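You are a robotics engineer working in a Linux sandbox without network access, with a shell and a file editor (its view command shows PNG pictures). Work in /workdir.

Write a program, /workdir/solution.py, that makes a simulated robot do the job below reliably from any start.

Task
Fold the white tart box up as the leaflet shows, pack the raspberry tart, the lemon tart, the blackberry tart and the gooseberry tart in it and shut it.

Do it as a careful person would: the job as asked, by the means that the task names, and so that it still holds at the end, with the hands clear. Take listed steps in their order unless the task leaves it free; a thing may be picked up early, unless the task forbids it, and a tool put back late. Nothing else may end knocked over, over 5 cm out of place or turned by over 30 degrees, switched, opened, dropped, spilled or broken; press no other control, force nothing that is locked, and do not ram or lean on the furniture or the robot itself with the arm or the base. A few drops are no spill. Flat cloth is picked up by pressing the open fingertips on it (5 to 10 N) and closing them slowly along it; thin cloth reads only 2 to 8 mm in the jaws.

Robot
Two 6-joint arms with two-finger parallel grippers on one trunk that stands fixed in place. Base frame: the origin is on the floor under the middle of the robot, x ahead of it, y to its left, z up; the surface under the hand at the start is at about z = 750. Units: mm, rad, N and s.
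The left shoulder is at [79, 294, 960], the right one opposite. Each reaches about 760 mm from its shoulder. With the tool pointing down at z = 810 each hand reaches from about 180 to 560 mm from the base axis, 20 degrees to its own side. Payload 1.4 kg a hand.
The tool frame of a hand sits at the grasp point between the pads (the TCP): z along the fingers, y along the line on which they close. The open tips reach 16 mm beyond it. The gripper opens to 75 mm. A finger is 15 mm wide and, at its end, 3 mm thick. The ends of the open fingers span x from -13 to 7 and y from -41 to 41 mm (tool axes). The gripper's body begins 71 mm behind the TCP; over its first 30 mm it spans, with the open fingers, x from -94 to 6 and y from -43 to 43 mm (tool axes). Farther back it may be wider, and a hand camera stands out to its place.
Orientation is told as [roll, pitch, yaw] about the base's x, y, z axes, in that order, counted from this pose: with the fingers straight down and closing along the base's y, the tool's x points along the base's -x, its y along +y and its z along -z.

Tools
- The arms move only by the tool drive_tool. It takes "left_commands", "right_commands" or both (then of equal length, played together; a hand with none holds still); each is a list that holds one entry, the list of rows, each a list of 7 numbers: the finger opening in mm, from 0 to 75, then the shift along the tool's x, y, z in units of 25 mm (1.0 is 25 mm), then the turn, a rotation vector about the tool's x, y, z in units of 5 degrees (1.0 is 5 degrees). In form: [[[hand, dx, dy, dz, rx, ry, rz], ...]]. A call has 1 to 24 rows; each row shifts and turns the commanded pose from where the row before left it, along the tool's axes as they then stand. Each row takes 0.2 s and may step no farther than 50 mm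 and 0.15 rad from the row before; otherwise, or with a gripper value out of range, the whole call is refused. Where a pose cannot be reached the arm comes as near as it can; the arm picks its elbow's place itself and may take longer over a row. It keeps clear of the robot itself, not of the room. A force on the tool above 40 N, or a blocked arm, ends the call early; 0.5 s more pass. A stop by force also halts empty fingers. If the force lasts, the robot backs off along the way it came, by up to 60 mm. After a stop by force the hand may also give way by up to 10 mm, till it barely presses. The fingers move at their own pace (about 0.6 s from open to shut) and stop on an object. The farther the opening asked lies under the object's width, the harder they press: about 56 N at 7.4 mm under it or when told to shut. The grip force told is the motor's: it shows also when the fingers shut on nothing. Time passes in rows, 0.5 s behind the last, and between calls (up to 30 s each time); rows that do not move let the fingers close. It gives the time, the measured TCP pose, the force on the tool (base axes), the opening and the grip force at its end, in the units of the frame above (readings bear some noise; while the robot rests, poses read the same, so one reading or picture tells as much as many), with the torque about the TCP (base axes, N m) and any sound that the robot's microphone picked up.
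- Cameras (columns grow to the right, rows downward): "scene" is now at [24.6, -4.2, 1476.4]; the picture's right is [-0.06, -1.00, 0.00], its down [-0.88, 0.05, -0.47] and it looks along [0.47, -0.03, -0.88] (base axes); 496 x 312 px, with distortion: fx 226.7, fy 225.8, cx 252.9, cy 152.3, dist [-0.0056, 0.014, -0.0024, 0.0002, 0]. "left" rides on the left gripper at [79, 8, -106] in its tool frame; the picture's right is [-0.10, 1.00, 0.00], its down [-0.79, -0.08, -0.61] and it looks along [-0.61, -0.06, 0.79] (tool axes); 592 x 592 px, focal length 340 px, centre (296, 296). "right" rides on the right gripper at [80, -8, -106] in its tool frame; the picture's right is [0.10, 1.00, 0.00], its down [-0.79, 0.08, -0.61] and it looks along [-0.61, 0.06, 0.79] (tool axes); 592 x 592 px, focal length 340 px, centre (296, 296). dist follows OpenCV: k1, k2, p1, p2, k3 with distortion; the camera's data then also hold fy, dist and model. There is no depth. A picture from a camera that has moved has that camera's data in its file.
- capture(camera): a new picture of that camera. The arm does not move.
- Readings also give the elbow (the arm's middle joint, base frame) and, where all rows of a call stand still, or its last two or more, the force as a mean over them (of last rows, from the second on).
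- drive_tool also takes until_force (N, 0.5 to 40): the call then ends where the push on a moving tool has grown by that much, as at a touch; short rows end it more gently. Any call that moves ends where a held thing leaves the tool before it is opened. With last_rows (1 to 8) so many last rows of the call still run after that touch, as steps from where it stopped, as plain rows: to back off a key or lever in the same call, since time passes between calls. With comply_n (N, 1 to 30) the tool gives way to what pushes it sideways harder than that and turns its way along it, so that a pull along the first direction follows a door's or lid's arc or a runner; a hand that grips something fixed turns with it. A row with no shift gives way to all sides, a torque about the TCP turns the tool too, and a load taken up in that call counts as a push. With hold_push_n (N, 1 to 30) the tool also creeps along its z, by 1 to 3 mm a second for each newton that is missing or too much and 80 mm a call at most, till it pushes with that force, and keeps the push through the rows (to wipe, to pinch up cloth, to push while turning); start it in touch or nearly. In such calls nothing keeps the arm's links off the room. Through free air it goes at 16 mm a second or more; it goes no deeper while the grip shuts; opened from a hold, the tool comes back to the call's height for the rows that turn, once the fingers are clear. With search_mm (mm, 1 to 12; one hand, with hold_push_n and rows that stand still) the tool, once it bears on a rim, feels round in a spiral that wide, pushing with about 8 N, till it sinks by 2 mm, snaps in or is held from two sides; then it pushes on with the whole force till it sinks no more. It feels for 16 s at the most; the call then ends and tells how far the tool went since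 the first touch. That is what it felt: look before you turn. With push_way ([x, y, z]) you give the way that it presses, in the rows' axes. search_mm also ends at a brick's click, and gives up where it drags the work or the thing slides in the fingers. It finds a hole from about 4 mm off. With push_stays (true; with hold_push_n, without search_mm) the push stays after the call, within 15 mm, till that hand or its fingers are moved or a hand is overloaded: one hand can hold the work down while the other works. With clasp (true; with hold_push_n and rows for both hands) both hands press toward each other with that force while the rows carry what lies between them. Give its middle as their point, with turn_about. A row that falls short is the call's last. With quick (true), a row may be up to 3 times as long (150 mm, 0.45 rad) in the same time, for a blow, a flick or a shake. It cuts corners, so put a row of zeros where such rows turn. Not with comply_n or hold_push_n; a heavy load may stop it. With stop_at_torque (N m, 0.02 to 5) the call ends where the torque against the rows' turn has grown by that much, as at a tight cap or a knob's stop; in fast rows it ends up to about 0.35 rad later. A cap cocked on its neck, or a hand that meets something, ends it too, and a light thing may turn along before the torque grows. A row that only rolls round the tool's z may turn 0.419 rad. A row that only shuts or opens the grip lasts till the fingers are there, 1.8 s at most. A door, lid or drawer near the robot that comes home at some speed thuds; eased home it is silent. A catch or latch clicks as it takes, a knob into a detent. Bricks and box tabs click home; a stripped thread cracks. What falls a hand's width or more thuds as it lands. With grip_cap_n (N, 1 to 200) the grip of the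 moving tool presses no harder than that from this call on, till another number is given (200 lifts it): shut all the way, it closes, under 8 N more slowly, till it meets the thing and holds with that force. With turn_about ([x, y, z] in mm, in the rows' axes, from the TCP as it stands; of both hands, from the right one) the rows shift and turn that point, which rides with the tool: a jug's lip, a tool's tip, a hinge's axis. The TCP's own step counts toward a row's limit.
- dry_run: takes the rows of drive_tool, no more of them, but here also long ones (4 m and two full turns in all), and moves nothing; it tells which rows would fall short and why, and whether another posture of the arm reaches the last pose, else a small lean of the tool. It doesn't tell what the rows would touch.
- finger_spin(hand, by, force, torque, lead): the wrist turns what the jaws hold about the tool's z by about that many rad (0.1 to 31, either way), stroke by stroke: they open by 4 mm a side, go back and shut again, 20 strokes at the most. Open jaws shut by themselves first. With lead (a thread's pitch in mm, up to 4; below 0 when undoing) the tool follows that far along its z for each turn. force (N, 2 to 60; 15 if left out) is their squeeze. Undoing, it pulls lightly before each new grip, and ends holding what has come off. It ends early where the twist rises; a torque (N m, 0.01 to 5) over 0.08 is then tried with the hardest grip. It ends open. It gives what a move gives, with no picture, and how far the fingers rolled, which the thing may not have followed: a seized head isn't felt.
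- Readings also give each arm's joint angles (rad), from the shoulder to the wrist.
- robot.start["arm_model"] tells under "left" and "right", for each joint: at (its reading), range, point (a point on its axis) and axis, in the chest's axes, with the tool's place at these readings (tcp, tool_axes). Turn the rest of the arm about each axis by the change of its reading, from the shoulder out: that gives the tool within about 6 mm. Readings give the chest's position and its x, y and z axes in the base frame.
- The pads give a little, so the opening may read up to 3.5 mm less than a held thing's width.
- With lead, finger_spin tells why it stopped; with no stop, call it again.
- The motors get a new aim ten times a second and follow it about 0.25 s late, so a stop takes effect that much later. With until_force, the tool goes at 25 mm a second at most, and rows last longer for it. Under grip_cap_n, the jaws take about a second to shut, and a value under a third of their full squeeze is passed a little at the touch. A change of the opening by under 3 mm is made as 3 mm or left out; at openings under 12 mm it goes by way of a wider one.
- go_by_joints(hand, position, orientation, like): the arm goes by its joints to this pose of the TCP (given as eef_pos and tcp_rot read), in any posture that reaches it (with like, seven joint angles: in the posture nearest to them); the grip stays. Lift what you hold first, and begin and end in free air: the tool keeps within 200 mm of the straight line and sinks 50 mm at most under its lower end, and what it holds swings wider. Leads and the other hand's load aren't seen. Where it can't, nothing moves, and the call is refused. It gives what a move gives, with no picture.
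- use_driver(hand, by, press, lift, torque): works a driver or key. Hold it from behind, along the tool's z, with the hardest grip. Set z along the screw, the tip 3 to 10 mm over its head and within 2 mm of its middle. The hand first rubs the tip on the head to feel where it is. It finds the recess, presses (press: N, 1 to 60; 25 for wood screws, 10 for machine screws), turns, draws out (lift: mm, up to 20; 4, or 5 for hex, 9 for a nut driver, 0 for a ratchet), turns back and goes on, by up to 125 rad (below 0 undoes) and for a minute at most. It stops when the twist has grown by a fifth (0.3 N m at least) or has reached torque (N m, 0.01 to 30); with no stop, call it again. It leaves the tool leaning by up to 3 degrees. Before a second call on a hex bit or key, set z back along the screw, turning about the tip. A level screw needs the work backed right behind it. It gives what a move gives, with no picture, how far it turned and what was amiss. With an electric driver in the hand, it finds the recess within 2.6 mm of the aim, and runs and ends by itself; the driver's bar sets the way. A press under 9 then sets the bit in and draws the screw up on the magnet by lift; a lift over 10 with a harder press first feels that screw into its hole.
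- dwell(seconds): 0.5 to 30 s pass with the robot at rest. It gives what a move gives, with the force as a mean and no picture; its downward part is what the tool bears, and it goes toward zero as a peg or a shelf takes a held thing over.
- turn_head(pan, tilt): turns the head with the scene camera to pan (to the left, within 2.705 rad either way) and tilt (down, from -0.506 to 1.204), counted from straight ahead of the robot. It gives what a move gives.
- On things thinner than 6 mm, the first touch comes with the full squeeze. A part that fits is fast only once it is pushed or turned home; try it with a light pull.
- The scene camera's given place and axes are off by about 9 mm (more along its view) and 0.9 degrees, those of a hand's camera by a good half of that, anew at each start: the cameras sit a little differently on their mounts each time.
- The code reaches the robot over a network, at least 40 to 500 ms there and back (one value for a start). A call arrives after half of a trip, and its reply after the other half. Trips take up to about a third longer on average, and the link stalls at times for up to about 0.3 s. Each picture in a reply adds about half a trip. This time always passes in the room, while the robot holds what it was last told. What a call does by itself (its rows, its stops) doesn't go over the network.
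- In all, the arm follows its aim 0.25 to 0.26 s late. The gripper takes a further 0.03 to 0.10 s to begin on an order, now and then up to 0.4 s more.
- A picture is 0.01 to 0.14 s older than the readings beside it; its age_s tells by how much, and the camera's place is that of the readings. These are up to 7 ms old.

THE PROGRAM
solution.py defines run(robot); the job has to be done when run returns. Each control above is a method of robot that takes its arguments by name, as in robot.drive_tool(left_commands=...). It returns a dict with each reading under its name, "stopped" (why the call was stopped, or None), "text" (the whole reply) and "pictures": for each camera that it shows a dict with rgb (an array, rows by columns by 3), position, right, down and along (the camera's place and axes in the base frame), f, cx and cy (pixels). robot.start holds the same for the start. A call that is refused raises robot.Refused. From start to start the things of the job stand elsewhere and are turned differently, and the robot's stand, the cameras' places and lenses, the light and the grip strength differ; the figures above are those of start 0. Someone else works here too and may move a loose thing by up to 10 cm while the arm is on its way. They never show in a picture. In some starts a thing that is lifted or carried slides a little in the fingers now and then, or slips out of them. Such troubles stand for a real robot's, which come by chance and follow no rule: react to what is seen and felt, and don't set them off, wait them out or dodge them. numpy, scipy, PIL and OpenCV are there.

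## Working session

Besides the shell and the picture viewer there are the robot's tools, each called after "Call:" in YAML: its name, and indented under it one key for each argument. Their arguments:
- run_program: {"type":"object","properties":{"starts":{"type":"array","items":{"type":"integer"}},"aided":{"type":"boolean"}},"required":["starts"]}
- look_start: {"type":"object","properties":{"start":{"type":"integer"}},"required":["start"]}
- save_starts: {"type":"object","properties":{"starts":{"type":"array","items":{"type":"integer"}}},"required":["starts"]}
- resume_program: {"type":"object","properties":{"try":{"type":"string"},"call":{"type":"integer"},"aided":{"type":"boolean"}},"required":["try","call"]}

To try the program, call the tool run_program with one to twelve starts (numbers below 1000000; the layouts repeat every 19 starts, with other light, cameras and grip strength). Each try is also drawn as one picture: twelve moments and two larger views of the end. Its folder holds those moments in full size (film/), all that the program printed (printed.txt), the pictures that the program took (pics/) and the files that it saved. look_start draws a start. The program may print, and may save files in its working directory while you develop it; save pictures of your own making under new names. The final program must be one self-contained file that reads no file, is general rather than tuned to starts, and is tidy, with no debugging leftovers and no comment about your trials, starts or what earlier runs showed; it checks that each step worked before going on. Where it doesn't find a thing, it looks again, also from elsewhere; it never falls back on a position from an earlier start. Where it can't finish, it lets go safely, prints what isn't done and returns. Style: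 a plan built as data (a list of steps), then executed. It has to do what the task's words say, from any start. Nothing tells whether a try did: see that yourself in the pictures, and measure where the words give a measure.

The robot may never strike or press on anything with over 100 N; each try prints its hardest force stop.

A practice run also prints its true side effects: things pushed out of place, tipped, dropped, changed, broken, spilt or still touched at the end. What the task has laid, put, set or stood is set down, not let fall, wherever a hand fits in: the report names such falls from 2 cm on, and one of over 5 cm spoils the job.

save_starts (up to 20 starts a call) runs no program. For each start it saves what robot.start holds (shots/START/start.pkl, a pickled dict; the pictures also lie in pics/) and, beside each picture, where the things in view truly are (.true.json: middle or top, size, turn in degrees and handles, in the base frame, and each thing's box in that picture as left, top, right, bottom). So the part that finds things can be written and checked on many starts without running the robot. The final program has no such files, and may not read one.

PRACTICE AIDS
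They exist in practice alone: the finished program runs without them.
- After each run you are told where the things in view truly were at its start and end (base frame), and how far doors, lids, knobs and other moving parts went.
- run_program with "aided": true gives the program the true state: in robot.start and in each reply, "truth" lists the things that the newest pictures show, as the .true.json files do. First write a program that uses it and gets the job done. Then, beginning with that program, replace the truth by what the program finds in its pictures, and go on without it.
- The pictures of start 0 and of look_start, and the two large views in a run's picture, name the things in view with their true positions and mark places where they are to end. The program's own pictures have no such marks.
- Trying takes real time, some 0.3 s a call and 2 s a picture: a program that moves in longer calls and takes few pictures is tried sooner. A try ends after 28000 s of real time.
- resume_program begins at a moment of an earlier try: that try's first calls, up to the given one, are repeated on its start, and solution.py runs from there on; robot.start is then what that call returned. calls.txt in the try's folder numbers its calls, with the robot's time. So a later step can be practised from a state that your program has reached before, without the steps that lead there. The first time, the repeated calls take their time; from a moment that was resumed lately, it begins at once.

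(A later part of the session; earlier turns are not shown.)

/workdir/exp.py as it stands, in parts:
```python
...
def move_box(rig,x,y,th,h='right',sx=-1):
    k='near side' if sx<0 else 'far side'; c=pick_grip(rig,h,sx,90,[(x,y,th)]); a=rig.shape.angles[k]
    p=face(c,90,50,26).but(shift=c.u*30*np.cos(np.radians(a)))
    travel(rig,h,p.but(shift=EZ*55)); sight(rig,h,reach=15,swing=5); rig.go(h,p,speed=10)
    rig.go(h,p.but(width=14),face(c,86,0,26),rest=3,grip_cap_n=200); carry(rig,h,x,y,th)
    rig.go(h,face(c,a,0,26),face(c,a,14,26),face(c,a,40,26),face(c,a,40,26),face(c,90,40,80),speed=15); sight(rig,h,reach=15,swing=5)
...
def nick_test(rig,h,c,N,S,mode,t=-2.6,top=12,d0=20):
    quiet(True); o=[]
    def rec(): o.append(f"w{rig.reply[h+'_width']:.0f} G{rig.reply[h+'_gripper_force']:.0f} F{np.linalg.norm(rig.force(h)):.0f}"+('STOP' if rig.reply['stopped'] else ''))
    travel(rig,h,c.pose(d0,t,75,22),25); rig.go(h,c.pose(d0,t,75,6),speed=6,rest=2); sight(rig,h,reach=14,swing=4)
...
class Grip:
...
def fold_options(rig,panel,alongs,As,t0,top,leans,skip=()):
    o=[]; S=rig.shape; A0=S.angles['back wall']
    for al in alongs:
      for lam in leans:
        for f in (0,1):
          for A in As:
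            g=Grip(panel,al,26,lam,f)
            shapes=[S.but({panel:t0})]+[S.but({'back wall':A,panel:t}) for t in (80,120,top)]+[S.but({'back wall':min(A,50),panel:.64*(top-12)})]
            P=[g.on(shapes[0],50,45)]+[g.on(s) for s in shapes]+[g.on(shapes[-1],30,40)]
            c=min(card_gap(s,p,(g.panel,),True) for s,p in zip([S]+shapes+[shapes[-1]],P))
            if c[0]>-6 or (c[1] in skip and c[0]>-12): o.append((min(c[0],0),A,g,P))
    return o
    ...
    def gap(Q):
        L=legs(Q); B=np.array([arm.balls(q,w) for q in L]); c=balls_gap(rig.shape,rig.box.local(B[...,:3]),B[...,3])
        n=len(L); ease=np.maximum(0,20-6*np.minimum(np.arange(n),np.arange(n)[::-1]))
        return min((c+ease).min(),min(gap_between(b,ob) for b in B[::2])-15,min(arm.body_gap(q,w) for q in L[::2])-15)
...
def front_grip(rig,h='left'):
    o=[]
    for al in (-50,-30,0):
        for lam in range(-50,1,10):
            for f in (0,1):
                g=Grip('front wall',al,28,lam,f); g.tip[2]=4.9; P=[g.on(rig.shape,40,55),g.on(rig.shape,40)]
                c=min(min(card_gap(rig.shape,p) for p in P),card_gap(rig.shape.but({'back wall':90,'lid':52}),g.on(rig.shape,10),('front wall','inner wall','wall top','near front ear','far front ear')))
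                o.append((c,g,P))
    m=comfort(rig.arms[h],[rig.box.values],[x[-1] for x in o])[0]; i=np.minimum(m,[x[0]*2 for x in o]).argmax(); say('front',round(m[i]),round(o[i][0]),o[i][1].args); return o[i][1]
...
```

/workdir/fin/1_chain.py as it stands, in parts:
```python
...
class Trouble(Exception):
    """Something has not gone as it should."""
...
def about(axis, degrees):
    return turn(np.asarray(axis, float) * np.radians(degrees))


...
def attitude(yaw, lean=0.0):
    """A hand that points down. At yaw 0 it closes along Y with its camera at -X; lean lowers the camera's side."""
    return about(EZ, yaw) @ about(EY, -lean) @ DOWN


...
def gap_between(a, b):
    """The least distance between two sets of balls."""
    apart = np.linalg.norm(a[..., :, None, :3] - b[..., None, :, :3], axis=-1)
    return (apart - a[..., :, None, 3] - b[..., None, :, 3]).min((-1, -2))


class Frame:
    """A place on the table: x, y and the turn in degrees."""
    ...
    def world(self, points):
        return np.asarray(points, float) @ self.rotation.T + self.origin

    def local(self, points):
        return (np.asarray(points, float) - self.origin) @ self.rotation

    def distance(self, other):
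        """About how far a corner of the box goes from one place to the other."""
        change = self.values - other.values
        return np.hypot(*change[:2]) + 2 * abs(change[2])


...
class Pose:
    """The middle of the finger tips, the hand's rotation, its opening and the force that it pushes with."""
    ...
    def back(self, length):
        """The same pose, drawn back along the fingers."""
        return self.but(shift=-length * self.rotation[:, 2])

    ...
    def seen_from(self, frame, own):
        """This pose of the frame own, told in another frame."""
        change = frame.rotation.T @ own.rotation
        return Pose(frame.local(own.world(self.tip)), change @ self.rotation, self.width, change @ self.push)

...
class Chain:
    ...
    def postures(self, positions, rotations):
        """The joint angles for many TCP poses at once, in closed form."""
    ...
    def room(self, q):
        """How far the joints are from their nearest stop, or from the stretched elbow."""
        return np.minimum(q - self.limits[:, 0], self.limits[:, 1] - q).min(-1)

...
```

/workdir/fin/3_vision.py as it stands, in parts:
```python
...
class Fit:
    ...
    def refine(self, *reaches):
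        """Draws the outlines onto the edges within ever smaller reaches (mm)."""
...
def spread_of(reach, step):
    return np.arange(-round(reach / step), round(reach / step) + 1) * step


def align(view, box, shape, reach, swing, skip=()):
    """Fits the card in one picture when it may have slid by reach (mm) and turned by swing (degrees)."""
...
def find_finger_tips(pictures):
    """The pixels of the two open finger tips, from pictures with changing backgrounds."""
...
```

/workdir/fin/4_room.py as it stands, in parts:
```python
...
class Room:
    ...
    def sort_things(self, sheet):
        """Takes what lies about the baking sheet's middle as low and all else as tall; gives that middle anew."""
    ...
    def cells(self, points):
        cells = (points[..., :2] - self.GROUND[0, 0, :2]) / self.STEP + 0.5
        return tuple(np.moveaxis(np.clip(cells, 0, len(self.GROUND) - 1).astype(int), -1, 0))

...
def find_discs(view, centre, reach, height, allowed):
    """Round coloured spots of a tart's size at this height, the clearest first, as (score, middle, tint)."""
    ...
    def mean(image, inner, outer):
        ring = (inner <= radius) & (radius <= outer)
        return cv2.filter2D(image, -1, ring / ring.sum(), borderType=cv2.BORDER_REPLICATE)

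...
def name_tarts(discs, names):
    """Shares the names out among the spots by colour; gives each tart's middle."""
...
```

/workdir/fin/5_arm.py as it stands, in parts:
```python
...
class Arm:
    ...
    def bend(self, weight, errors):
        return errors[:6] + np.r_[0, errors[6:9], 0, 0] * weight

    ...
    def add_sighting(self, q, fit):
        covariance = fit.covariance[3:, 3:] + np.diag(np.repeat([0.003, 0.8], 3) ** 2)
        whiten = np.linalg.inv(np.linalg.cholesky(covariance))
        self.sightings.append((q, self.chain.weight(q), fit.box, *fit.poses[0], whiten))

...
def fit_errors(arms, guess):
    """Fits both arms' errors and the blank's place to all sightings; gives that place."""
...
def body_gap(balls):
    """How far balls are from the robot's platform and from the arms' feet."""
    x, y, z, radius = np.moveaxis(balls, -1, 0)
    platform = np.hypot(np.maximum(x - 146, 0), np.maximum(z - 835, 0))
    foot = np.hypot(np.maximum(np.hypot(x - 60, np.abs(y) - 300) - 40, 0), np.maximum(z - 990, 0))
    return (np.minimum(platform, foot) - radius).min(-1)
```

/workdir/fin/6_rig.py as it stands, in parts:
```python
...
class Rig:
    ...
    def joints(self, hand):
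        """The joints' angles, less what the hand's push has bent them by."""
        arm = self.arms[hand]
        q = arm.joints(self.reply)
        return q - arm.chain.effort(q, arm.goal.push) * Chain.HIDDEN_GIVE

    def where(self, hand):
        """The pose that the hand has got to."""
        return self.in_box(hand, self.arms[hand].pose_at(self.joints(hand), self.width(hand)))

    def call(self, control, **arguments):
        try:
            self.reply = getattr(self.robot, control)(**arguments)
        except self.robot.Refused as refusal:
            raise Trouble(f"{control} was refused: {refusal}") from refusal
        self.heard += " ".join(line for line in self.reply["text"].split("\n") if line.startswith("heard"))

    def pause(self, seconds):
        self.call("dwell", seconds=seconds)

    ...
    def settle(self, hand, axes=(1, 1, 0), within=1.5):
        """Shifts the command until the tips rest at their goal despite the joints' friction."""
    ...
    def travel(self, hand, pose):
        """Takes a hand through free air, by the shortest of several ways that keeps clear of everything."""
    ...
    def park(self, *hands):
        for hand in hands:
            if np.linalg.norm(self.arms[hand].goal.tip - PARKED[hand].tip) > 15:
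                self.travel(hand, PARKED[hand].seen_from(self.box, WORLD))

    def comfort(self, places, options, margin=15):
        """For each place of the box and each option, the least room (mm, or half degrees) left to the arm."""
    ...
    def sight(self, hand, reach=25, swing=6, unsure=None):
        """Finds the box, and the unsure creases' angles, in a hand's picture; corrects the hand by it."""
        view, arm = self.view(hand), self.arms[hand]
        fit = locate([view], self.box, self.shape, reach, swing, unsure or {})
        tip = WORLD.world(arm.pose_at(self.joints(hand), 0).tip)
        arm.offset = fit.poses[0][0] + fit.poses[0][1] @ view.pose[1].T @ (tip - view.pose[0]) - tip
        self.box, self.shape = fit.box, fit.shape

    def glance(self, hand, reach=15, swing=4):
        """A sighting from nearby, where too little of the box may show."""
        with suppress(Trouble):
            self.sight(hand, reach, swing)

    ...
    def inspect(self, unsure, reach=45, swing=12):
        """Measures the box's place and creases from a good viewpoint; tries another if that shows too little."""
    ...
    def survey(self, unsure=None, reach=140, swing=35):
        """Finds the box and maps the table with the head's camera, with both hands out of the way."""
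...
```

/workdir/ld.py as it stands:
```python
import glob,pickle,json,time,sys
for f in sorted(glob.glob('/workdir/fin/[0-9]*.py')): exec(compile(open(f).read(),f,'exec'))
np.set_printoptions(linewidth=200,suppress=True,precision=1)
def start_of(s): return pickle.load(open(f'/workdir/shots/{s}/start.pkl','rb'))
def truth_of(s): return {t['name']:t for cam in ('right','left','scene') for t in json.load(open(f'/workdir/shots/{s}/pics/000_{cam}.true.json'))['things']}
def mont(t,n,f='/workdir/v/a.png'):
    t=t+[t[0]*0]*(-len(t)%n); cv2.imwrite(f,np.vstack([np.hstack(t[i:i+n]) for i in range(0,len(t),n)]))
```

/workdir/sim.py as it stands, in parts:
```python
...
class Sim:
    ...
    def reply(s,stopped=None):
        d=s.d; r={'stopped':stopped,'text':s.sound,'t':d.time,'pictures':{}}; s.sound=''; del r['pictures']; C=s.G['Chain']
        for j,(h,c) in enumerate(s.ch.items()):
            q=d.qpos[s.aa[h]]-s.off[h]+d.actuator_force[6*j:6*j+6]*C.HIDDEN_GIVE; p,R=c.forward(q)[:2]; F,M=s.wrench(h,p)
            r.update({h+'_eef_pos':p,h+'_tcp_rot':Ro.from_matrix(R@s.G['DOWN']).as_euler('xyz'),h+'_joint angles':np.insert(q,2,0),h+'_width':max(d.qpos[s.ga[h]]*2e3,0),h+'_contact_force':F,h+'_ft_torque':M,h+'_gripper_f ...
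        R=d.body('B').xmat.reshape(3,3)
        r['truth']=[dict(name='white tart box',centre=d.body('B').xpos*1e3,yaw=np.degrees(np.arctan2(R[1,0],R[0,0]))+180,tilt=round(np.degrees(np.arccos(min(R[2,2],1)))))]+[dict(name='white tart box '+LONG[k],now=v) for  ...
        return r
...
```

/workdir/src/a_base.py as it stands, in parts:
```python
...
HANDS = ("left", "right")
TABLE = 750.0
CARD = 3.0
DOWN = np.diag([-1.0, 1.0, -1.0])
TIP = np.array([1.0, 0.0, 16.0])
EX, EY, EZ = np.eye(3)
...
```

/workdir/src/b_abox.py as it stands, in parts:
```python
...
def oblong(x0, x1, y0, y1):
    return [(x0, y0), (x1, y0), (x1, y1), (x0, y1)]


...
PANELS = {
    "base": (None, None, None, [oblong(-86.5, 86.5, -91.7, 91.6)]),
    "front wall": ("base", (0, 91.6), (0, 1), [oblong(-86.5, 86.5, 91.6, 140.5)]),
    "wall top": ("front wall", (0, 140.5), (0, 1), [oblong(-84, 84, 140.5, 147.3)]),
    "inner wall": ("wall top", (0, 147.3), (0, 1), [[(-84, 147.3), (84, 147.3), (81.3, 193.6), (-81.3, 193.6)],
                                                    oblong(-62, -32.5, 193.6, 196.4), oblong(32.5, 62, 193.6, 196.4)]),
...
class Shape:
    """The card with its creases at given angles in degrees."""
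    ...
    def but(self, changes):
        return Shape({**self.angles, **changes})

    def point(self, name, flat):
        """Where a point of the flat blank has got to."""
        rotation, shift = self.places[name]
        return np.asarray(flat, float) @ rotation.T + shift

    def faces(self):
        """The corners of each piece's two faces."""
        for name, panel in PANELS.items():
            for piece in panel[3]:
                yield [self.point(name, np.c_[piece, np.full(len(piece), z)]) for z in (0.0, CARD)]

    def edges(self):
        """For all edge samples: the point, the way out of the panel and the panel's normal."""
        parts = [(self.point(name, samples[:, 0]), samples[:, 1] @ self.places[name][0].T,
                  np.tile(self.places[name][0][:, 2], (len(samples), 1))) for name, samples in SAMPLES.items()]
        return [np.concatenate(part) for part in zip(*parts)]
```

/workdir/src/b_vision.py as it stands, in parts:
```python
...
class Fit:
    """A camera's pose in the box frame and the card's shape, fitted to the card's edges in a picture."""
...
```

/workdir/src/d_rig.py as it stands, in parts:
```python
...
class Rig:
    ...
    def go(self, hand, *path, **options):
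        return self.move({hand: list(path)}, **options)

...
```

```bash
cd /workdir && cat > fin/7_holds.py <<'E'
# ---------------------------------------------------------------- holding and placing the box

GRIP_DEPTH = 27
ON_TABLE = np.array([(x, y, 0) for x, y in oblong(-90, 90, -120, 120)])


class Grip:
    """A hold on a panel's faces: where along its crease, how far from it, the fingers' lean and which way round."""

    def __init__(self, name, along, depth, lean, flip):
        panel = PANELS[name]
        self.name, self.along, self.depth, self.lean, self.flip = name, along, depth, lean, flip
        self.tip = panel.hinge + panel.axis * along + panel.out * depth
        ahead, across = -panel.out * cos(lean) - panel.axis * sin(lean), EZ * flip
        self.rotation = np.c_[np.cross(across, ahead), across, ahead]

    def on(self, shape, width=0, press=0):
        return Pose(shape.point(self.name, self.tip), shape.places[self.name][0] @ self.rotation, width, -press * EZ)

    def around(self, shape, held, width):
        """Open jaws that stand as for the shape held, but with the panel as it is between them."""
        panel, pose = PANELS[self.name], self.on(held, width)
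        middle = shape.point(self.name, self.tip + panel.out * (panel.length - self.depth) / 2)
        return pose.but(shift=pose.rotation[:, 1] * ((middle - pose.tip) @ pose.rotation[:, 1]))


def grips(name, alongs, leans, depth=GRIP_DEPTH):
    return [Grip(name, along, depth, lean, flip) for along, lean, flip in product(alongs, leans, (1, -1))]


def blend(first, last, share):
    return Shape({name: first[name] + (last[name] - first[name]) * share for name in PANELS})


def grip_options(shape, candidates, stages, width, cost=0.0, hand="right"):
    """Ways to take a panel and lead it through the stages; each has the poses to come, to hold and to leave."""
    name = candidates[0].name
    paths = []
    for grip in candidates:
        around = grip.around(shape, stages[0], width)
        paths.append([around.back(55), around] + [grip.on(stage) for stage in stages] + [grip.on(stages[-1], 34).back(45)])
    balls = np.array([[pose.balls() for pose in path] for path in paths])
    coming = np.minimum(shape.gap(balls[:, :2]).min(1), shape.gap((balls[:, 0] + 2 * balls[:, 1]) / 3))
    holding = np.min([stage.gap(balls[:, 2 + i], family(name)) for i, stage in enumerate(stages)], 0)
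    return [Option(hand, cost + abs(grip.lean) % 90 / 25 + abs(grip.along) / 40 + max(0, 10 - before) + 2 * max(0, 3 - after),
                   path, (grip, stages))
            for grip, path, before, after in zip(candidates, paths, coming, holding) if before > 2 and after > -3]


def choose(rig, options, places=None):
    if not options:
        raise Trouble("there is no room for the hand")
    return options[rig.worth(places or [rig.box], options).min(0).argmax()]


def take(rig, option):
    """Takes hold of a panel, and checks that the card is in the jaws."""
    hand, (hover, around, held) = option.hand, option.poses[:3]
    rig.travel(hand, hover)
    rig.glance(hand, 25, 6)
    rig.go(hand, hover, around, speed=10)
    rig.go(hand, around.but(width=18), held, speed=5, rest=3, cap=200)
    if rig.reply[hand + "_gripper_force"] < 25:
        rig.go(hand, held.but(width=14), held, rest=4)
    if not 1.0 < rig.width(hand) < 6.0:
        raise Trouble(f"the {option.detail[0].name} is not in the jaws")
    rig.arms[hand].holding = True


def leave(rig, hand, pose, width=40):
    rig.go(hand, pose, speed=15)
    rig.arms[hand].holding = False
    rig.go(hand, pose.but(width=14), pose.but(width=width), pose.but(width=width), pose.but(width=width).back(55), speed=15)


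def lead(rig, hand, grip, first, last, step, press=0):
    """Turns the panel in the jaws from one shape of the card to another."""
    count = int(abs(last[grip.name] - first[grip.name]) / step) + 2
    rig.go(hand, *(grip.on(blend(first, last, share), press=press) for share in np.linspace(0, 1, count)), speed=15)


def between(first, last, share):
    return Frame(*(first.values + (last.values - first.values) * share))


def carry(rig, hand, place):
    """Slides the box to a place by the wall that is in the jaws."""
    if place.distance(rig.box) > 1:
        held = rig.goal(hand).but(push=np.zeros(3))
        path = [held.seen_from(rig.box, between(rig.box, place, share)) for share in np.linspace(0.2, 1, 5)]
        rig.go(hand, *path, speed=12, spin=3, rest=1)
        rig.box = place


def free_space(rig, places, ground):
    """How clear of other things the card lies at each place, and how far these points of it are on the table."""
    points = rig.shape.edges()[0][::3]
    balls = np.array([np.c_[place.world(points), np.zeros(len(points))] for place in places])
    depth = rig.room.depth[rig.room.cells(np.array([place.world(ground) for place in places]))].min(1)
    return np.min([rig.room.gap(balls) - 8, body_gap(balls), depth], 0)


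def best_place(rig, demands, hint, pull=0.02, ground=ON_TABLE):
    """A place for the box at which each list of options has a good one: where it is, or else near the hint."""
    if not all(demands):
        raise Trouble("there is no room for the hand")
    hint = Frame(*hint)
    places = [Frame(*(hint.values + change))
              for change in product(spread_of(120, 15), spread_of(175, 25), spread_of(40, 8))]
    halfway = free_space(rig, [between(rig.box, place, 0.5) for place in places], ON_TABLE)
    space = np.minimum(free_space(rig, places, ground), halfway + 8)
    losses = pull * np.array([place.distance(hint) for place in places]) + np.maximum(0, 12 - space) * np.where(space < 0, 3, 1)

    def worth(place):
        worths = [rig.worth([place], options).max() for options in demands]
        return min(worths) + 0.1 * (np.mean(worths) - min(worths))

    bound = min(AT_EASE - min(option.cost for option in options) for options in demands)
    off_table = max(0, -rig.room.depth[rig.room.cells(rig.box.world(ground))].min())
    best, top = rig.box, worth(rig.box) - pull * rig.box.distance(hint) - 3 * off_table + 5
    for i in np.argsort(losses)[:600]:
        if bound - losses[i] <= top:
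            break
        if (score := worth(places[i]) - losses[i]) > top:
            best, top = places[i], score
    return best


def side_options(rig, sides, leans=range(-40, 41, 20)):
    """Ways to take the box by a side wall that stands."""
    return [option for side in sides if rig.shape[side] > 30 for option in grip_options(
        rig.shape, grips(side, (-45, -20, 0, 20, 45), leans), [rig.shape.but({side: 90})], 56, abs(rig.shape[side] - 90) / 10)]


def let_side_go(rig, hand, grip):
    """Opens the jaws on a side wall while they follow it to where it springs."""
    upright = rig.shape.but({grip.name: 90})
    if rig.shape[grip.name] > 70:
        return leave(rig, hand, grip.on(rig.shape))
    rig.arms[hand].holding = False
    around = grip.around(rig.shape, upright, 50)
    rig.go(hand, around.but(shift=-EZ * grip.depth * (1 - sin(rig.shape[grip.name])) / 2), speed=6, rest=1)
    rig.go(hand, around.back(45), speed=15)


def bring(rig, place):
    """Moves the box to a place, with a new hold on the way if need be."""
    for _ in range(3):
        if place.distance(rig.box) < 20:
            return
        options = side_options(rig, SIDES)
        options += [option._replace(hand="left", cost=option.cost + 6) for option in options]
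        for share in (1, 0.65, 0.35):
            goal = between(rig.box, place, share)
            option = choose(rig, options, [rig.box, goal])
            if rig.comfort([rig.box, goal], [option]).min() > 4:
                break
        rig.park(OTHER[option.hand])
        take(rig, option)
        carry(rig, option.hand, goal)
        let_side_go(rig, option.hand, option.detail[0])
        rig.glance(option.hand, 40, 10)


def arrange(rig, demands, hint, pull=0.02, ground=ON_TABLE):
    bring(rig, best_place(rig, demands, hint, pull, ground))


def take_side_to(rig, options, hint, pull=0.02):
    """Takes a side wall and slides the box by it to where the option goes well; gives that option."""
    place = best_place(rig, [options], hint, pull)
    there = rig.worth([place], options)[0]
    here = rig.worth([rig.box], [option._replace(poses=option.poses[:3]) for option in options])[0]
    if np.minimum(here, there).max() < min(there.max() - 4, 8):
        bring(rig, place)
        here = rig.worth([rig.box], [option._replace(poses=option.poses[:3]) for option in options])[0]
    option = options[np.minimum(here, there).argmax()]
    rig.park(OTHER[option.hand])
    take(rig, option)
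    carry(rig, option.hand, place)
    return option


def arm_balls(rig, option):
    """The balls of an arm at each pose of an option."""
    arm, poses = rig.arms[option.hand], [pose.seen_from(WORLD, rig.box) for pose in option.poses]
    rotations = np.array([pose.rotation for pose in poses])
    q = arm.chain.postures(WORLD.world([pose.tip for pose in poses]) - rotations @ TIP, rotations)
    return arm.balls(q - arm.errors[:6], max(pose.width for pose in poses))


def beside(rig, options, busy):
    """The best option among those that stay clear of the other arm, which goes through the option busy."""
    theirs = arm_balls(rig, busy).reshape(-1, 4)
    gaps = [gap_between(arm_balls(rig, option), theirs).min() - 25 for option in options]
    scores = np.min([rig.comfort([rig.box], options)[0], gaps, np.full(len(options), AT_EASE)], 0)
    return options[(scores - [option.cost for option in options]).argmax()]


def pin(rig, option, force):
    """Holds the card down with the finger tips."""
    hover, spot = option.poses
    if np.linalg.norm(rig.goal(option.hand).tip - spot.tip) > 12 or not rig.goal(option.hand).push.any():
        unpin(rig, option.hand)
        rig.travel(option.hand, hover)
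        rig.go(option.hand, spot.but(shift=15 * EZ), speed=15)
        rig.go(option.hand, spot, spot.but(push=-force * EZ), speed=6, rest=1)


def unpin(rig, hand, lift=45):
    if rig.goal(hand).push.any():
        pose = rig.goal(hand).but(push=np.zeros(3))
        rig.go(hand, pose, pose.but(shift=lift * EZ), speed=12)
E
cat > fin/8_steps.py <<'E'
# ---------------------------------------------------------------- getting ready


def find_tarts(rig, view):
    """Finds the tarts that are not packed yet in the head's picture."""
    near_things = distance_transform_edt(~rig.room.things) < 3
    discs = find_discs(view, np.array([420, 0]), 450, TABLE + 21, lambda points: near_things[rig.room.cells(points)])
    if discs and rig.sheet is None:
        rig.sheet = max((disc[1] for disc in discs), key=lambda middle: sum(
            score for score, other, _ in discs if np.linalg.norm(other - middle) < 135))
    if rig.sheet is not None:
        rig.sheet = rig.room.sort_things(rig.sheet)
        discs = [(score - 0.15 * (np.linalg.norm((middle - rig.sheet)[:2]) > 100), middle, tint) for score, middle, tint in discs]
    rig.tarts = name_tarts(discs, [name for name in FILLINGS if name not in rig.packed])


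def find_things(rig):
    """Finds the flat blank, the table and the tarts."""
    rig.park(*HANDS)
    for pan, swing in ((-0.1, 60), (-0.35, 180), (0.15, 180)):
        rig.call("turn_head", pan=pan, tilt=1.1)
        rig.room = rig.eye = rig.sheet = None
        with suppress(Trouble):
            find_tarts(rig, rig.survey(reach=260, swing=swing))
            if len(rig.tarts) == len(FILLINGS):
                return
    raise Trouble("the blank and the four tarts are not all to be seen")


def viewpoints(rig, hand):
    """Six poses, all turned differently, from which a hand's camera sees the flat blank."""
    chance, foot = np.random.default_rng(1), rig.box.local(rig.arms[hand].chain.points[0])
    for spin in np.linspace(-80, 80, 6):
        options = []
        for x, y, lean, pitch, roll, slant, far in chance.uniform((-70, -170, 0, -10, -20, 17, 190),
                                                                 (70, 150, 25, 15, 20, 40, 320), (60, 7)):
            facing = np.degrees(np.arctan2(y - foot[1], x - foot[0]))
            rotation = attitude(facing, lean) @ DOWN @ about(EZ, spin) @ about(EX, roll) @ attitude(0, pitch)
            tip = np.array([x, y, 0]) - rotation @ (far * np.array([-sin(slant), 0, cos(slant)]) + [79, 0, -122])
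            if tip[2] > 55:
                options.append(Option(hand, far / 100, [Pose(tip, rotation, 75)]))
        best = options[(np.minimum(rig.comfort([rig.box], options, 35)[0], 30) - [one.cost for one in options]).argmax()]
        yield best.poses[0]


def calibrate(rig):
    """Learns where the hands and cameras truly are, from pictures of the flat blank."""
    rig.eye = None
    rig.survey()
    guess = rig.box
    for hand in HANDS[::-1]:
        arm, pictures = rig.arms[hand], []
        arm.sightings = []
        for pose in viewpoints(rig, hand):
            rig.travel(hand, pose)
            view = rig.view(hand)
            pictures.append(view.rgb)
            view.spread = np.repeat([0.05, 12.0], 3)
            fit = align(view, guess, rig.shape, 60, 12)
            view.pose, view.spread = fit.poses[0], np.repeat([0.1, 30.0], 3)
            fit = Fit([view], fit.box, rig.shape, [0.01] * 3, {}).refine(4, 2, 2)
            if fit.shares[0] > 0.75 and fit.lengths[0] > 250:
                arm.add_sighting(arm.joints(rig.reply), fit)
        pixels = find_finger_tips(pictures)
        arm.tips = None if pixels is None else ((view.focal, view.centre), pixels, rig.width(hand))
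        rig.park(hand)
        if len(arm.sightings) < 3:
            raise Trouble(f"the {hand} hand has seen too little of the blank")
    view = rig.survey()
    if rig.box.distance(guess) > 8:
        raise Trouble("the blank has moved")
    rig.box = fit_errors(list(rig.arms.values()), guess)
    view.spread = np.repeat([0.02, 12.0], 3)
    rig.eye = Fit([view], rig.box, rig.shape, [0.01] * 3, {}).refine(30, 20, 12, 7, 4, 4).poses[0]
    find_tarts(rig, rig.survey(reach=10, swing=2))


# ---------------------------------------------------------------- the sides


class Pinch:
    """A hand over a flat side wall, with one finger on the base and the other beyond the wall's edge."""

    def __init__(self, grip):
        panel = PANELS[grip.name]
        self.grip, self.out, self.axis, self.length = grip, panel.out, panel.axis, panel.length
        self.hinge = panel.hinge + panel.axis * grip.along + EZ * CARD / 2
        self.rotation = grip.on(Shape({grip.name: 90})).rotation

    def pose(self, inside, roll, width, height=0, press=0, jaws=None):
        """The inner tip stands so far inside the crease, and the hand is rolled about it."""
        tilt = about(self.axis, roll)
        return Pose(self.hinge - inside * self.out + height * EZ + tilt @ self.out * width / 2, tilt @ self.rotation,
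                    width if jaws is None else jaws, -press * EZ)

    def span(self, inside, angle, overlap):
        """Roll and opening for the wall at this angle, with its edge so far up the outer finger."""
        x, z = inside + self.length * cos(angle), self.length * sin(angle)
        width = np.sqrt(x * x + z * z - overlap * overlap)
        return np.degrees(np.arctan2(z, x) - np.arctan2(overlap, width)), width

    def biting(self, angle, overlap, width=None, out=0, jaws=0):
        """The upright hand with the wall's edge so far up its outer finger."""
        width = overlap / np.tan(np.radians(angle)) + CARD / sin(angle) if width is None else width
        edge = self.hinge + self.out * (self.length * cos(angle) + CARD / 2 * sin(angle))
        return Pose(edge + self.out * (out - width / 2) + EZ * (self.length * sin(angle) - CARD - overlap), self.rotation, jaws)


def pinch_options(rig, sides):
    options = []
    for side in sides:
        for grip in grips(side, (-45, -22, 0, 22, 45), (-12, 0, 12)):
            pinch = Pinch(grip)
            poses = [pinch.pose(20, 0, 75, 30), pinch.pose(20, -2, 75), pinch.pose(14, 34, 58),
                     grip.around(Shape({side: 50}), Shape({side: 90}), 50).back(45)]
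            if min(rig.shape.but({side: 0}).gap(pose.balls()[8:], family(side)) for pose in poses) > 3:
                cost = abs(grip.along) / 10 + abs(grip.lean) / 2
                options += [Option(hand, cost + (hand == "left") * 2, poses, pinch) for hand in HANDS]
    return options


def nick(rig, hand, pinch, angle):
    """Pinches a wall by its edge and rolls the hand, so that the crease keeps a first bend."""
    flat, press = angle < 5, 14
    roll, overlap, squeeze = (-2.2, 0, 13) if flat else (-0.5, pinch.length * sin(angle) + 0.5, 8)
    top = 38 + 1.2 * angle
    rig.go(hand, pinch.pose(20, roll, 75, 6), speed=6, rest=2)
    rig.glance(hand, 12, 3)
    rig.go(hand, pinch.pose(20, roll, 75, 5), rest=1)
    rig.settle(hand)
    rig.go(hand, pinch.pose(20, roll, 75), pinch.pose(20, roll, 75, press=press), speed=3, rest=1)
    closing = [pinch.pose(20 + flat * (width - 75) / 4, roll, width, press=press) for width in (72, 69, *range(68, 59, -1))]
    rig.go(hand, *closing[:2], speed=99, cap=200)
    rig.go(hand, *(pose.but(width=0) for pose in closing[2:]), speed=99, rest=2, cap=squeeze)
    width = rig.width(hand)
    inside = width - pinch.length * cos(angle)
    if inside > 5:
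        path = [pinch.pose(inside, early, width, 0, press, 0) for early in np.arange(roll, 3, 0.6)]
        path += [pinch.pose(inside, *pinch.span(inside, now, overlap), 0, press, 0) for now in np.arange(angle + 6, top + 1, 2)]
        rig.go(hand, *path, speed=99, rest=20)
        roll = pinch.span(inside, top, overlap)[0]
    inside = max(inside, 5)
    rig.go(hand, pinch.pose(inside, roll, 75, press=press), speed=99, rest=1, cap=200)
    rig.go(hand, pinch.pose(inside, roll, 75), pinch.pose(inside, roll, 75, 8), pinch.pose(inside, 0, 75, 8),
           pinch.pose(20, 0, 75, 30), spin=5)
    rig.shape = rig.shape.but({pinch.grip.name: rest_after(top)})


def bite(rig, hand, pinch, angle):
    """Shuts the upright jaws on a wall that stands up a little, which draws it upright between them."""
    overlap, grip = pinch.length * sin(angle) - 4, pinch.grip
    width = overlap / np.tan(np.radians(angle)) + CARD / sin(angle)
    rig.go(hand, pinch.biting(angle, overlap, 75, 10, 75), speed=5, rest=1)
    rig.go(hand, pinch.biting(angle, overlap, width + 6, 3, width + 6), speed=4, rest=2, cap=200)
    angles = [angle, angle, *np.arange(angle, 88.1, 2 if angle < 30 else 4)]
    rig.go(hand, *(pinch.biting(now, overlap) for now in angles), speed=99)
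    rig.pause(4)
    rig.shape = rig.shape.but({grip.name: 50 if rig.width(hand) > 1 else angle})
    let_side_go(rig, hand, Grip(grip.name, grip.along, pinch.length - overlap, grip.lean, grip.flip))


def raise_side(rig, count):
    """Brings one more side wall up far enough to be taken by its faces."""
    for _ in range(4):
        flat = [side for side in SIDES if rig.shape[side] < 35]
        if len(flat) <= 2 - count:
            return
        options = pinch_options(rig, flat)
        if len(flat) == 1:
            beyond = PANELS[flat[0]].out * 150
            arrange(rig, [options], (385, -215, -8), ground=np.r_[ON_TABLE * [1, 0.8, 1], [beyond]])
        depths = [rig.room.depth[rig.room.cells(rig.box.world(option.detail.hinge + 57 * option.detail.out))] for option in options]
        hand, _, poses, pinch = choose(rig, [
            option._replace(cost=option.cost + 2 * max(0, 5 - depth) - rig.shape[option.detail.grip.name])
            for option, depth in zip(options, depths)])
        side = pinch.grip.name
        rig.park(OTHER[hand])
        rig.travel(hand, poses[0])
        rig.sight(hand)
        (bite if rig.shape[side] > 14.5 else nick)(rig, hand, pinch, rig.shape[side])
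        rig.inspect({side: (0, 64)})


def fold_side(rig, side, hint):
    """Folds a side wall far over, so that it springs back upright."""
    stages = [rig.shape.but({side: angle}) for angle in (90, 120, 150, 88)]
    option = take_side_to(rig, grip_options(rig.shape, grips(side, (-45, -20, 0, 20, 45), range(-40, 41, 10), 28), stages, 56), hint)
    hand, grip = option.hand, option.detail[0]
    lead(rig, hand, grip, stages[0], stages[2], 4, press=4)
    rig.pause(8)
    lead(rig, hand, grip, stages[2], stages[3], 7, press=2)
    leave(rig, hand, grip.on(stages[3]))
    rig.shape = rig.shape.but({side: 87} | dict.fromkeys(family(side)[1:], -14))
    rig.inspect({side: (44, 100)})


def ear_options(rig, ear):
    side = PANELS[ear].parent
    along = 8 * PANELS[ear].axis @ PANELS[side].out
    stages = [rig.shape.but({side: 90, ear: angle}) for angle in (max(0, rig.shape[ear]), 45, 90, 140, 80)]
    return grip_options(rig.shape, grips(ear, (along,), (90 * np.sign(along),), 32), stages, 50)


def fold_ears(rig, ears):
    """Turns the ears in while the left hand keeps the blank from spinning."""
    ears = [ear for ear in ears if rig.shape[ear] < 60]
    pins = []
    for x, heading, lean in product((-55, 0, 55), range(45, 151, 15), (30, 48)):
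        spot = Pose((x, 174, 4.5), about(EZ, heading) @ about(EY, lean) @ attitude(270))
        pins.append(Option("left", abs(x) / 30, [spot.but(shift=40 * EZ), spot]))
    arrange(rig, [ear_options(rig, ear) for ear in ears] + [pins], (390, -260, 0))
    pinned = None
    for ear in ears:
        option = choose(rig, ear_options(rig, ear))
        grip, stages = option.detail
        spot = beside(rig, [one._replace(cost=-6) if one.poses is pinned else one for one in pins], option)
        if spot.poses is not pinned:
            rig.park("right")
            unpin(rig, "left")
            pin(rig, spot, 8)
            pinned = spot.poses
        take(rig, option)
        lead(rig, "right", grip, stages[0], stages[3], 5.5)
        rig.pause(7)
        lead(rig, "right", grip, stages[3], stages[4], 6)
        leave(rig, "right", grip.on(stages[4]), 30)
        rig.shape = rig.shape.but({ear: 82})
    unpin(rig, "left")
    rig.inspect(dict.fromkeys(ears, (-14, 90)))


# ---------------------------------------------------------------- the front and back walls


def tip_box(rig, wall, top, side_angle, rest, hint):
    """Creases a wall by tipping the box onto it against the table."""
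    panel, options = PANELS[wall], []
    held = rig.shape.but({"near side": side_angle})
    for option in side_options(rig, ["near side"], range(-50, 51, 10)):
        first = option.detail[0].on(held)
        path = [Pose(panel.hinge + tilt @ (first.tip - panel.hinge), tilt @ first.rotation, 0, -EZ * min(6, 2.4 + angle / 4))
                for angle in np.linspace(0, top, top // 5 + 1) for tilt in [about(panel.axis, -angle)]]
        if Shape({}).gap(path[-1].balls()) > 4:
            options.append(option._replace(poses=option.poses[:3] + path[3::3] + path[-1:], detail=(option.detail[0], path)))
    hand, _, _, (grip, path) = take_side_to(rig, options, hint, 0.04)
    rig.go(hand, path[0], spin=3)
    rig.go(hand, *path[:len(path) // 2], spin=4, speed=10)
    rig.go(hand, *path[len(path) // 2:], spin=4, speed=10)
    rig.pause(8)
    rig.go(hand, *path[::-1], spin=5, speed=15)
    leave(rig, hand, grip.on(rig.shape))
    rig.shape = rig.shape.but({wall: rest})
    rig.inspect({wall: (0, 60)})


def on_inner_wall(wall, top, inner, depth, slope, width, force, down=0):
    """The left hand's upper finger on the outside of the inner wall, with the three front creases at these angles."""
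    shape = Shape({"front wall": wall, "wall top": top, "inner wall": inner})
    spot = shape.point("inner wall", (0, PANELS["inner wall"].hinge[1] + depth, -0.5 if width else -2))
    tilt = about(EX, -slope)
    return Pose(spot + tilt @ EY * width / 2, tilt @ attitude(0, 22), width, force * shape.places["inner wall"][0][:, 2] - down * EZ)


def hem(rig):
    """Turns the wall top and the inner wall over the ears and pinches them down until the tabs click."""
    wall = rig.shape["front wall"]
    soften = [on_inner_wall(*row) for row in (
        (wall - 10, 0, 0, 22, 50, 0, 0), (wall + 8, 1, 1, 24, 50, 0, 1), (68, 3, 3, 28, 50, 0, 2), (90, 6, 5, 30, 50, 0, 2),
        (90, 32, 10, 30, 45, 0, 2), (88, 58, 12, 28, 40, 0, 2), (80, 80, 10, 26, 35, 0, 0, 4), (65, 95, 7, 26, 35, 0, 0, 5),
        (50, 106, 4, 26, 35, 0, 0, 6), (38, 114, 2, 26, 35, 0, 0, 6))]
    close = [on_inner_wall(*row) for row in (
        (38, 58, 2, 32, 35, 30, 0), (60, 70, 3, 32, 35, 40, 1), (78, 80, 5, 32, 30, 55, 2), (86, 90, 10, 32, 25, 60, 4),
        (88, 90, 30, 32, 20, 60, 5), (90, 90, 55, 32, 10, 50, 5, 1.5), (90, 90, 75, 32, 0, 36, 5, 1.5),
        (90, 90, 90, 32, -3, 26, 5, 1.5))]
    pinched = close[-1].but(tip=(0, 88, 18), width=12, push=np.zeros(3))
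    approach = [soften[0].but(shift=(0, 35, 60)), soften[0].but(shift=(0, 30, 12))]
    work = Option("left", 0, approach + soften + close + [pinched, pinched.but(shift=70 * EZ)])
    spots = [Pose((0, -45, CARD), about(EX, lean) @ attitude(yaw)) for yaw in range(0, 360, 45) for lean in (0, 15, 30)]
    pins = [Option("right", np.degrees(np.arccos(-spot.rotation[2, 2])) / 5, [spot.but(shift=75 * EZ), spot]) for spot in spots]
    arrange(rig, [[work], pins], (380, -185, -10), 0.08)
    rig.park("left")
    pin(rig, beside(rig, pins, work), 12)
    rig.travel("left", approach[0])
    rig.glance("left")
    rig.go("left", approach[1], soften[0], speed=8)
    for pose in soften[1:]:
        rig.go("left", pose, speed=4, cap=200)
    rig.pause(7)
    free = soften[-1].but(push=np.zeros(3))
    rig.go("left", free, free.but(shift=(0, 15, 25)), free.but(shift=(0, 45, 40)), speed=6)
    rig.go("left", close[0].but(shift=(0, 10, 25)), close[0], speed=8)
    rig.heard = ""
    for pose in close[1:]:
        rig.go("left", pose, speed=4)
    rig.pause(2)
    rig.go("left", pinched, speed=2)
    rig.go("left", pinched.but(width=0), rest=4)
    rig.pause(2)
    for squeeze in (25, 15, 10, 7, 5):
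        rig.go("left", pinched.but(width=0), rest=5, cap=squeeze)
    rig.go("left", pinched.but(width=16), rest=2, cap=200)
    rig.go("left", pinched.but(width=60), rest=2)
    rig.go("left", pinched.but(width=60, shift=80 * EZ), speed=12)
    unpin(rig, "right", 80)
    if "click" not in rig.heard:
        raise Trouble("the tabs have not clicked")
    rig.shape = rig.shape.but({"front wall": 90, "wall top": 81, "inner wall": 99, "far front ear": 90, "near front ear": 90}
                              | dict.fromkeys(SIDES, 89))


# ---------------------------------------------------------------- the lid's wings and flap


def fold_flap(rig, name, top, hint):
    """Takes a wing or the flap by its faces and turns it to the angle top."""
    shape, options = rig.shape, []
    toward_flap = np.sign(PANELS[name].axis @ -EY)
    alongs = [toward_flap * along for along in (-30, -5, 20, 40)] if toward_flap else (-45, 0, 45)
    candidates = grips(name, alongs, range(-60, 61, 12), 18 if top < 130 else 25)
    for ahead, raised in product((0, 15, 30), (-8, 0, 15, 30)):
        first = shape.but({name: shape[name] + ahead})
        last = shape.but({name: top, "back wall": shape["back wall"] + raised})
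        stages = [first, blend(first, last, 0.5), last, shape.but({name: max(rest_after(top), first[name])})]
        options += grip_options(shape, candidates, stages, 72, ahead / 8 + abs(raised) / 6)
    arrange(rig, [options], hint)
    option = choose(rig, options)
    grip, stages = option.detail
    rig.park("left")
    take(rig, option)
    lead(rig, "right", grip, stages[0], stages[2], 5)
    rig.pause(8)
    lead(rig, "right", grip, stages[2], stages[3], 7)
    leave(rig, "right", grip.on(stages[3]), 30)
    rig.shape = rig.shape.but({name: rest_after(top)})
    rig.inspect({"back wall": (shape["back wall"] - 8, shape["back wall"] + 8), name: (0, 110)})
E
python3 -c "exec(open('ld.py').read())"; awk 'length>120' fin/*.py | wc -l
```

```text
24
```

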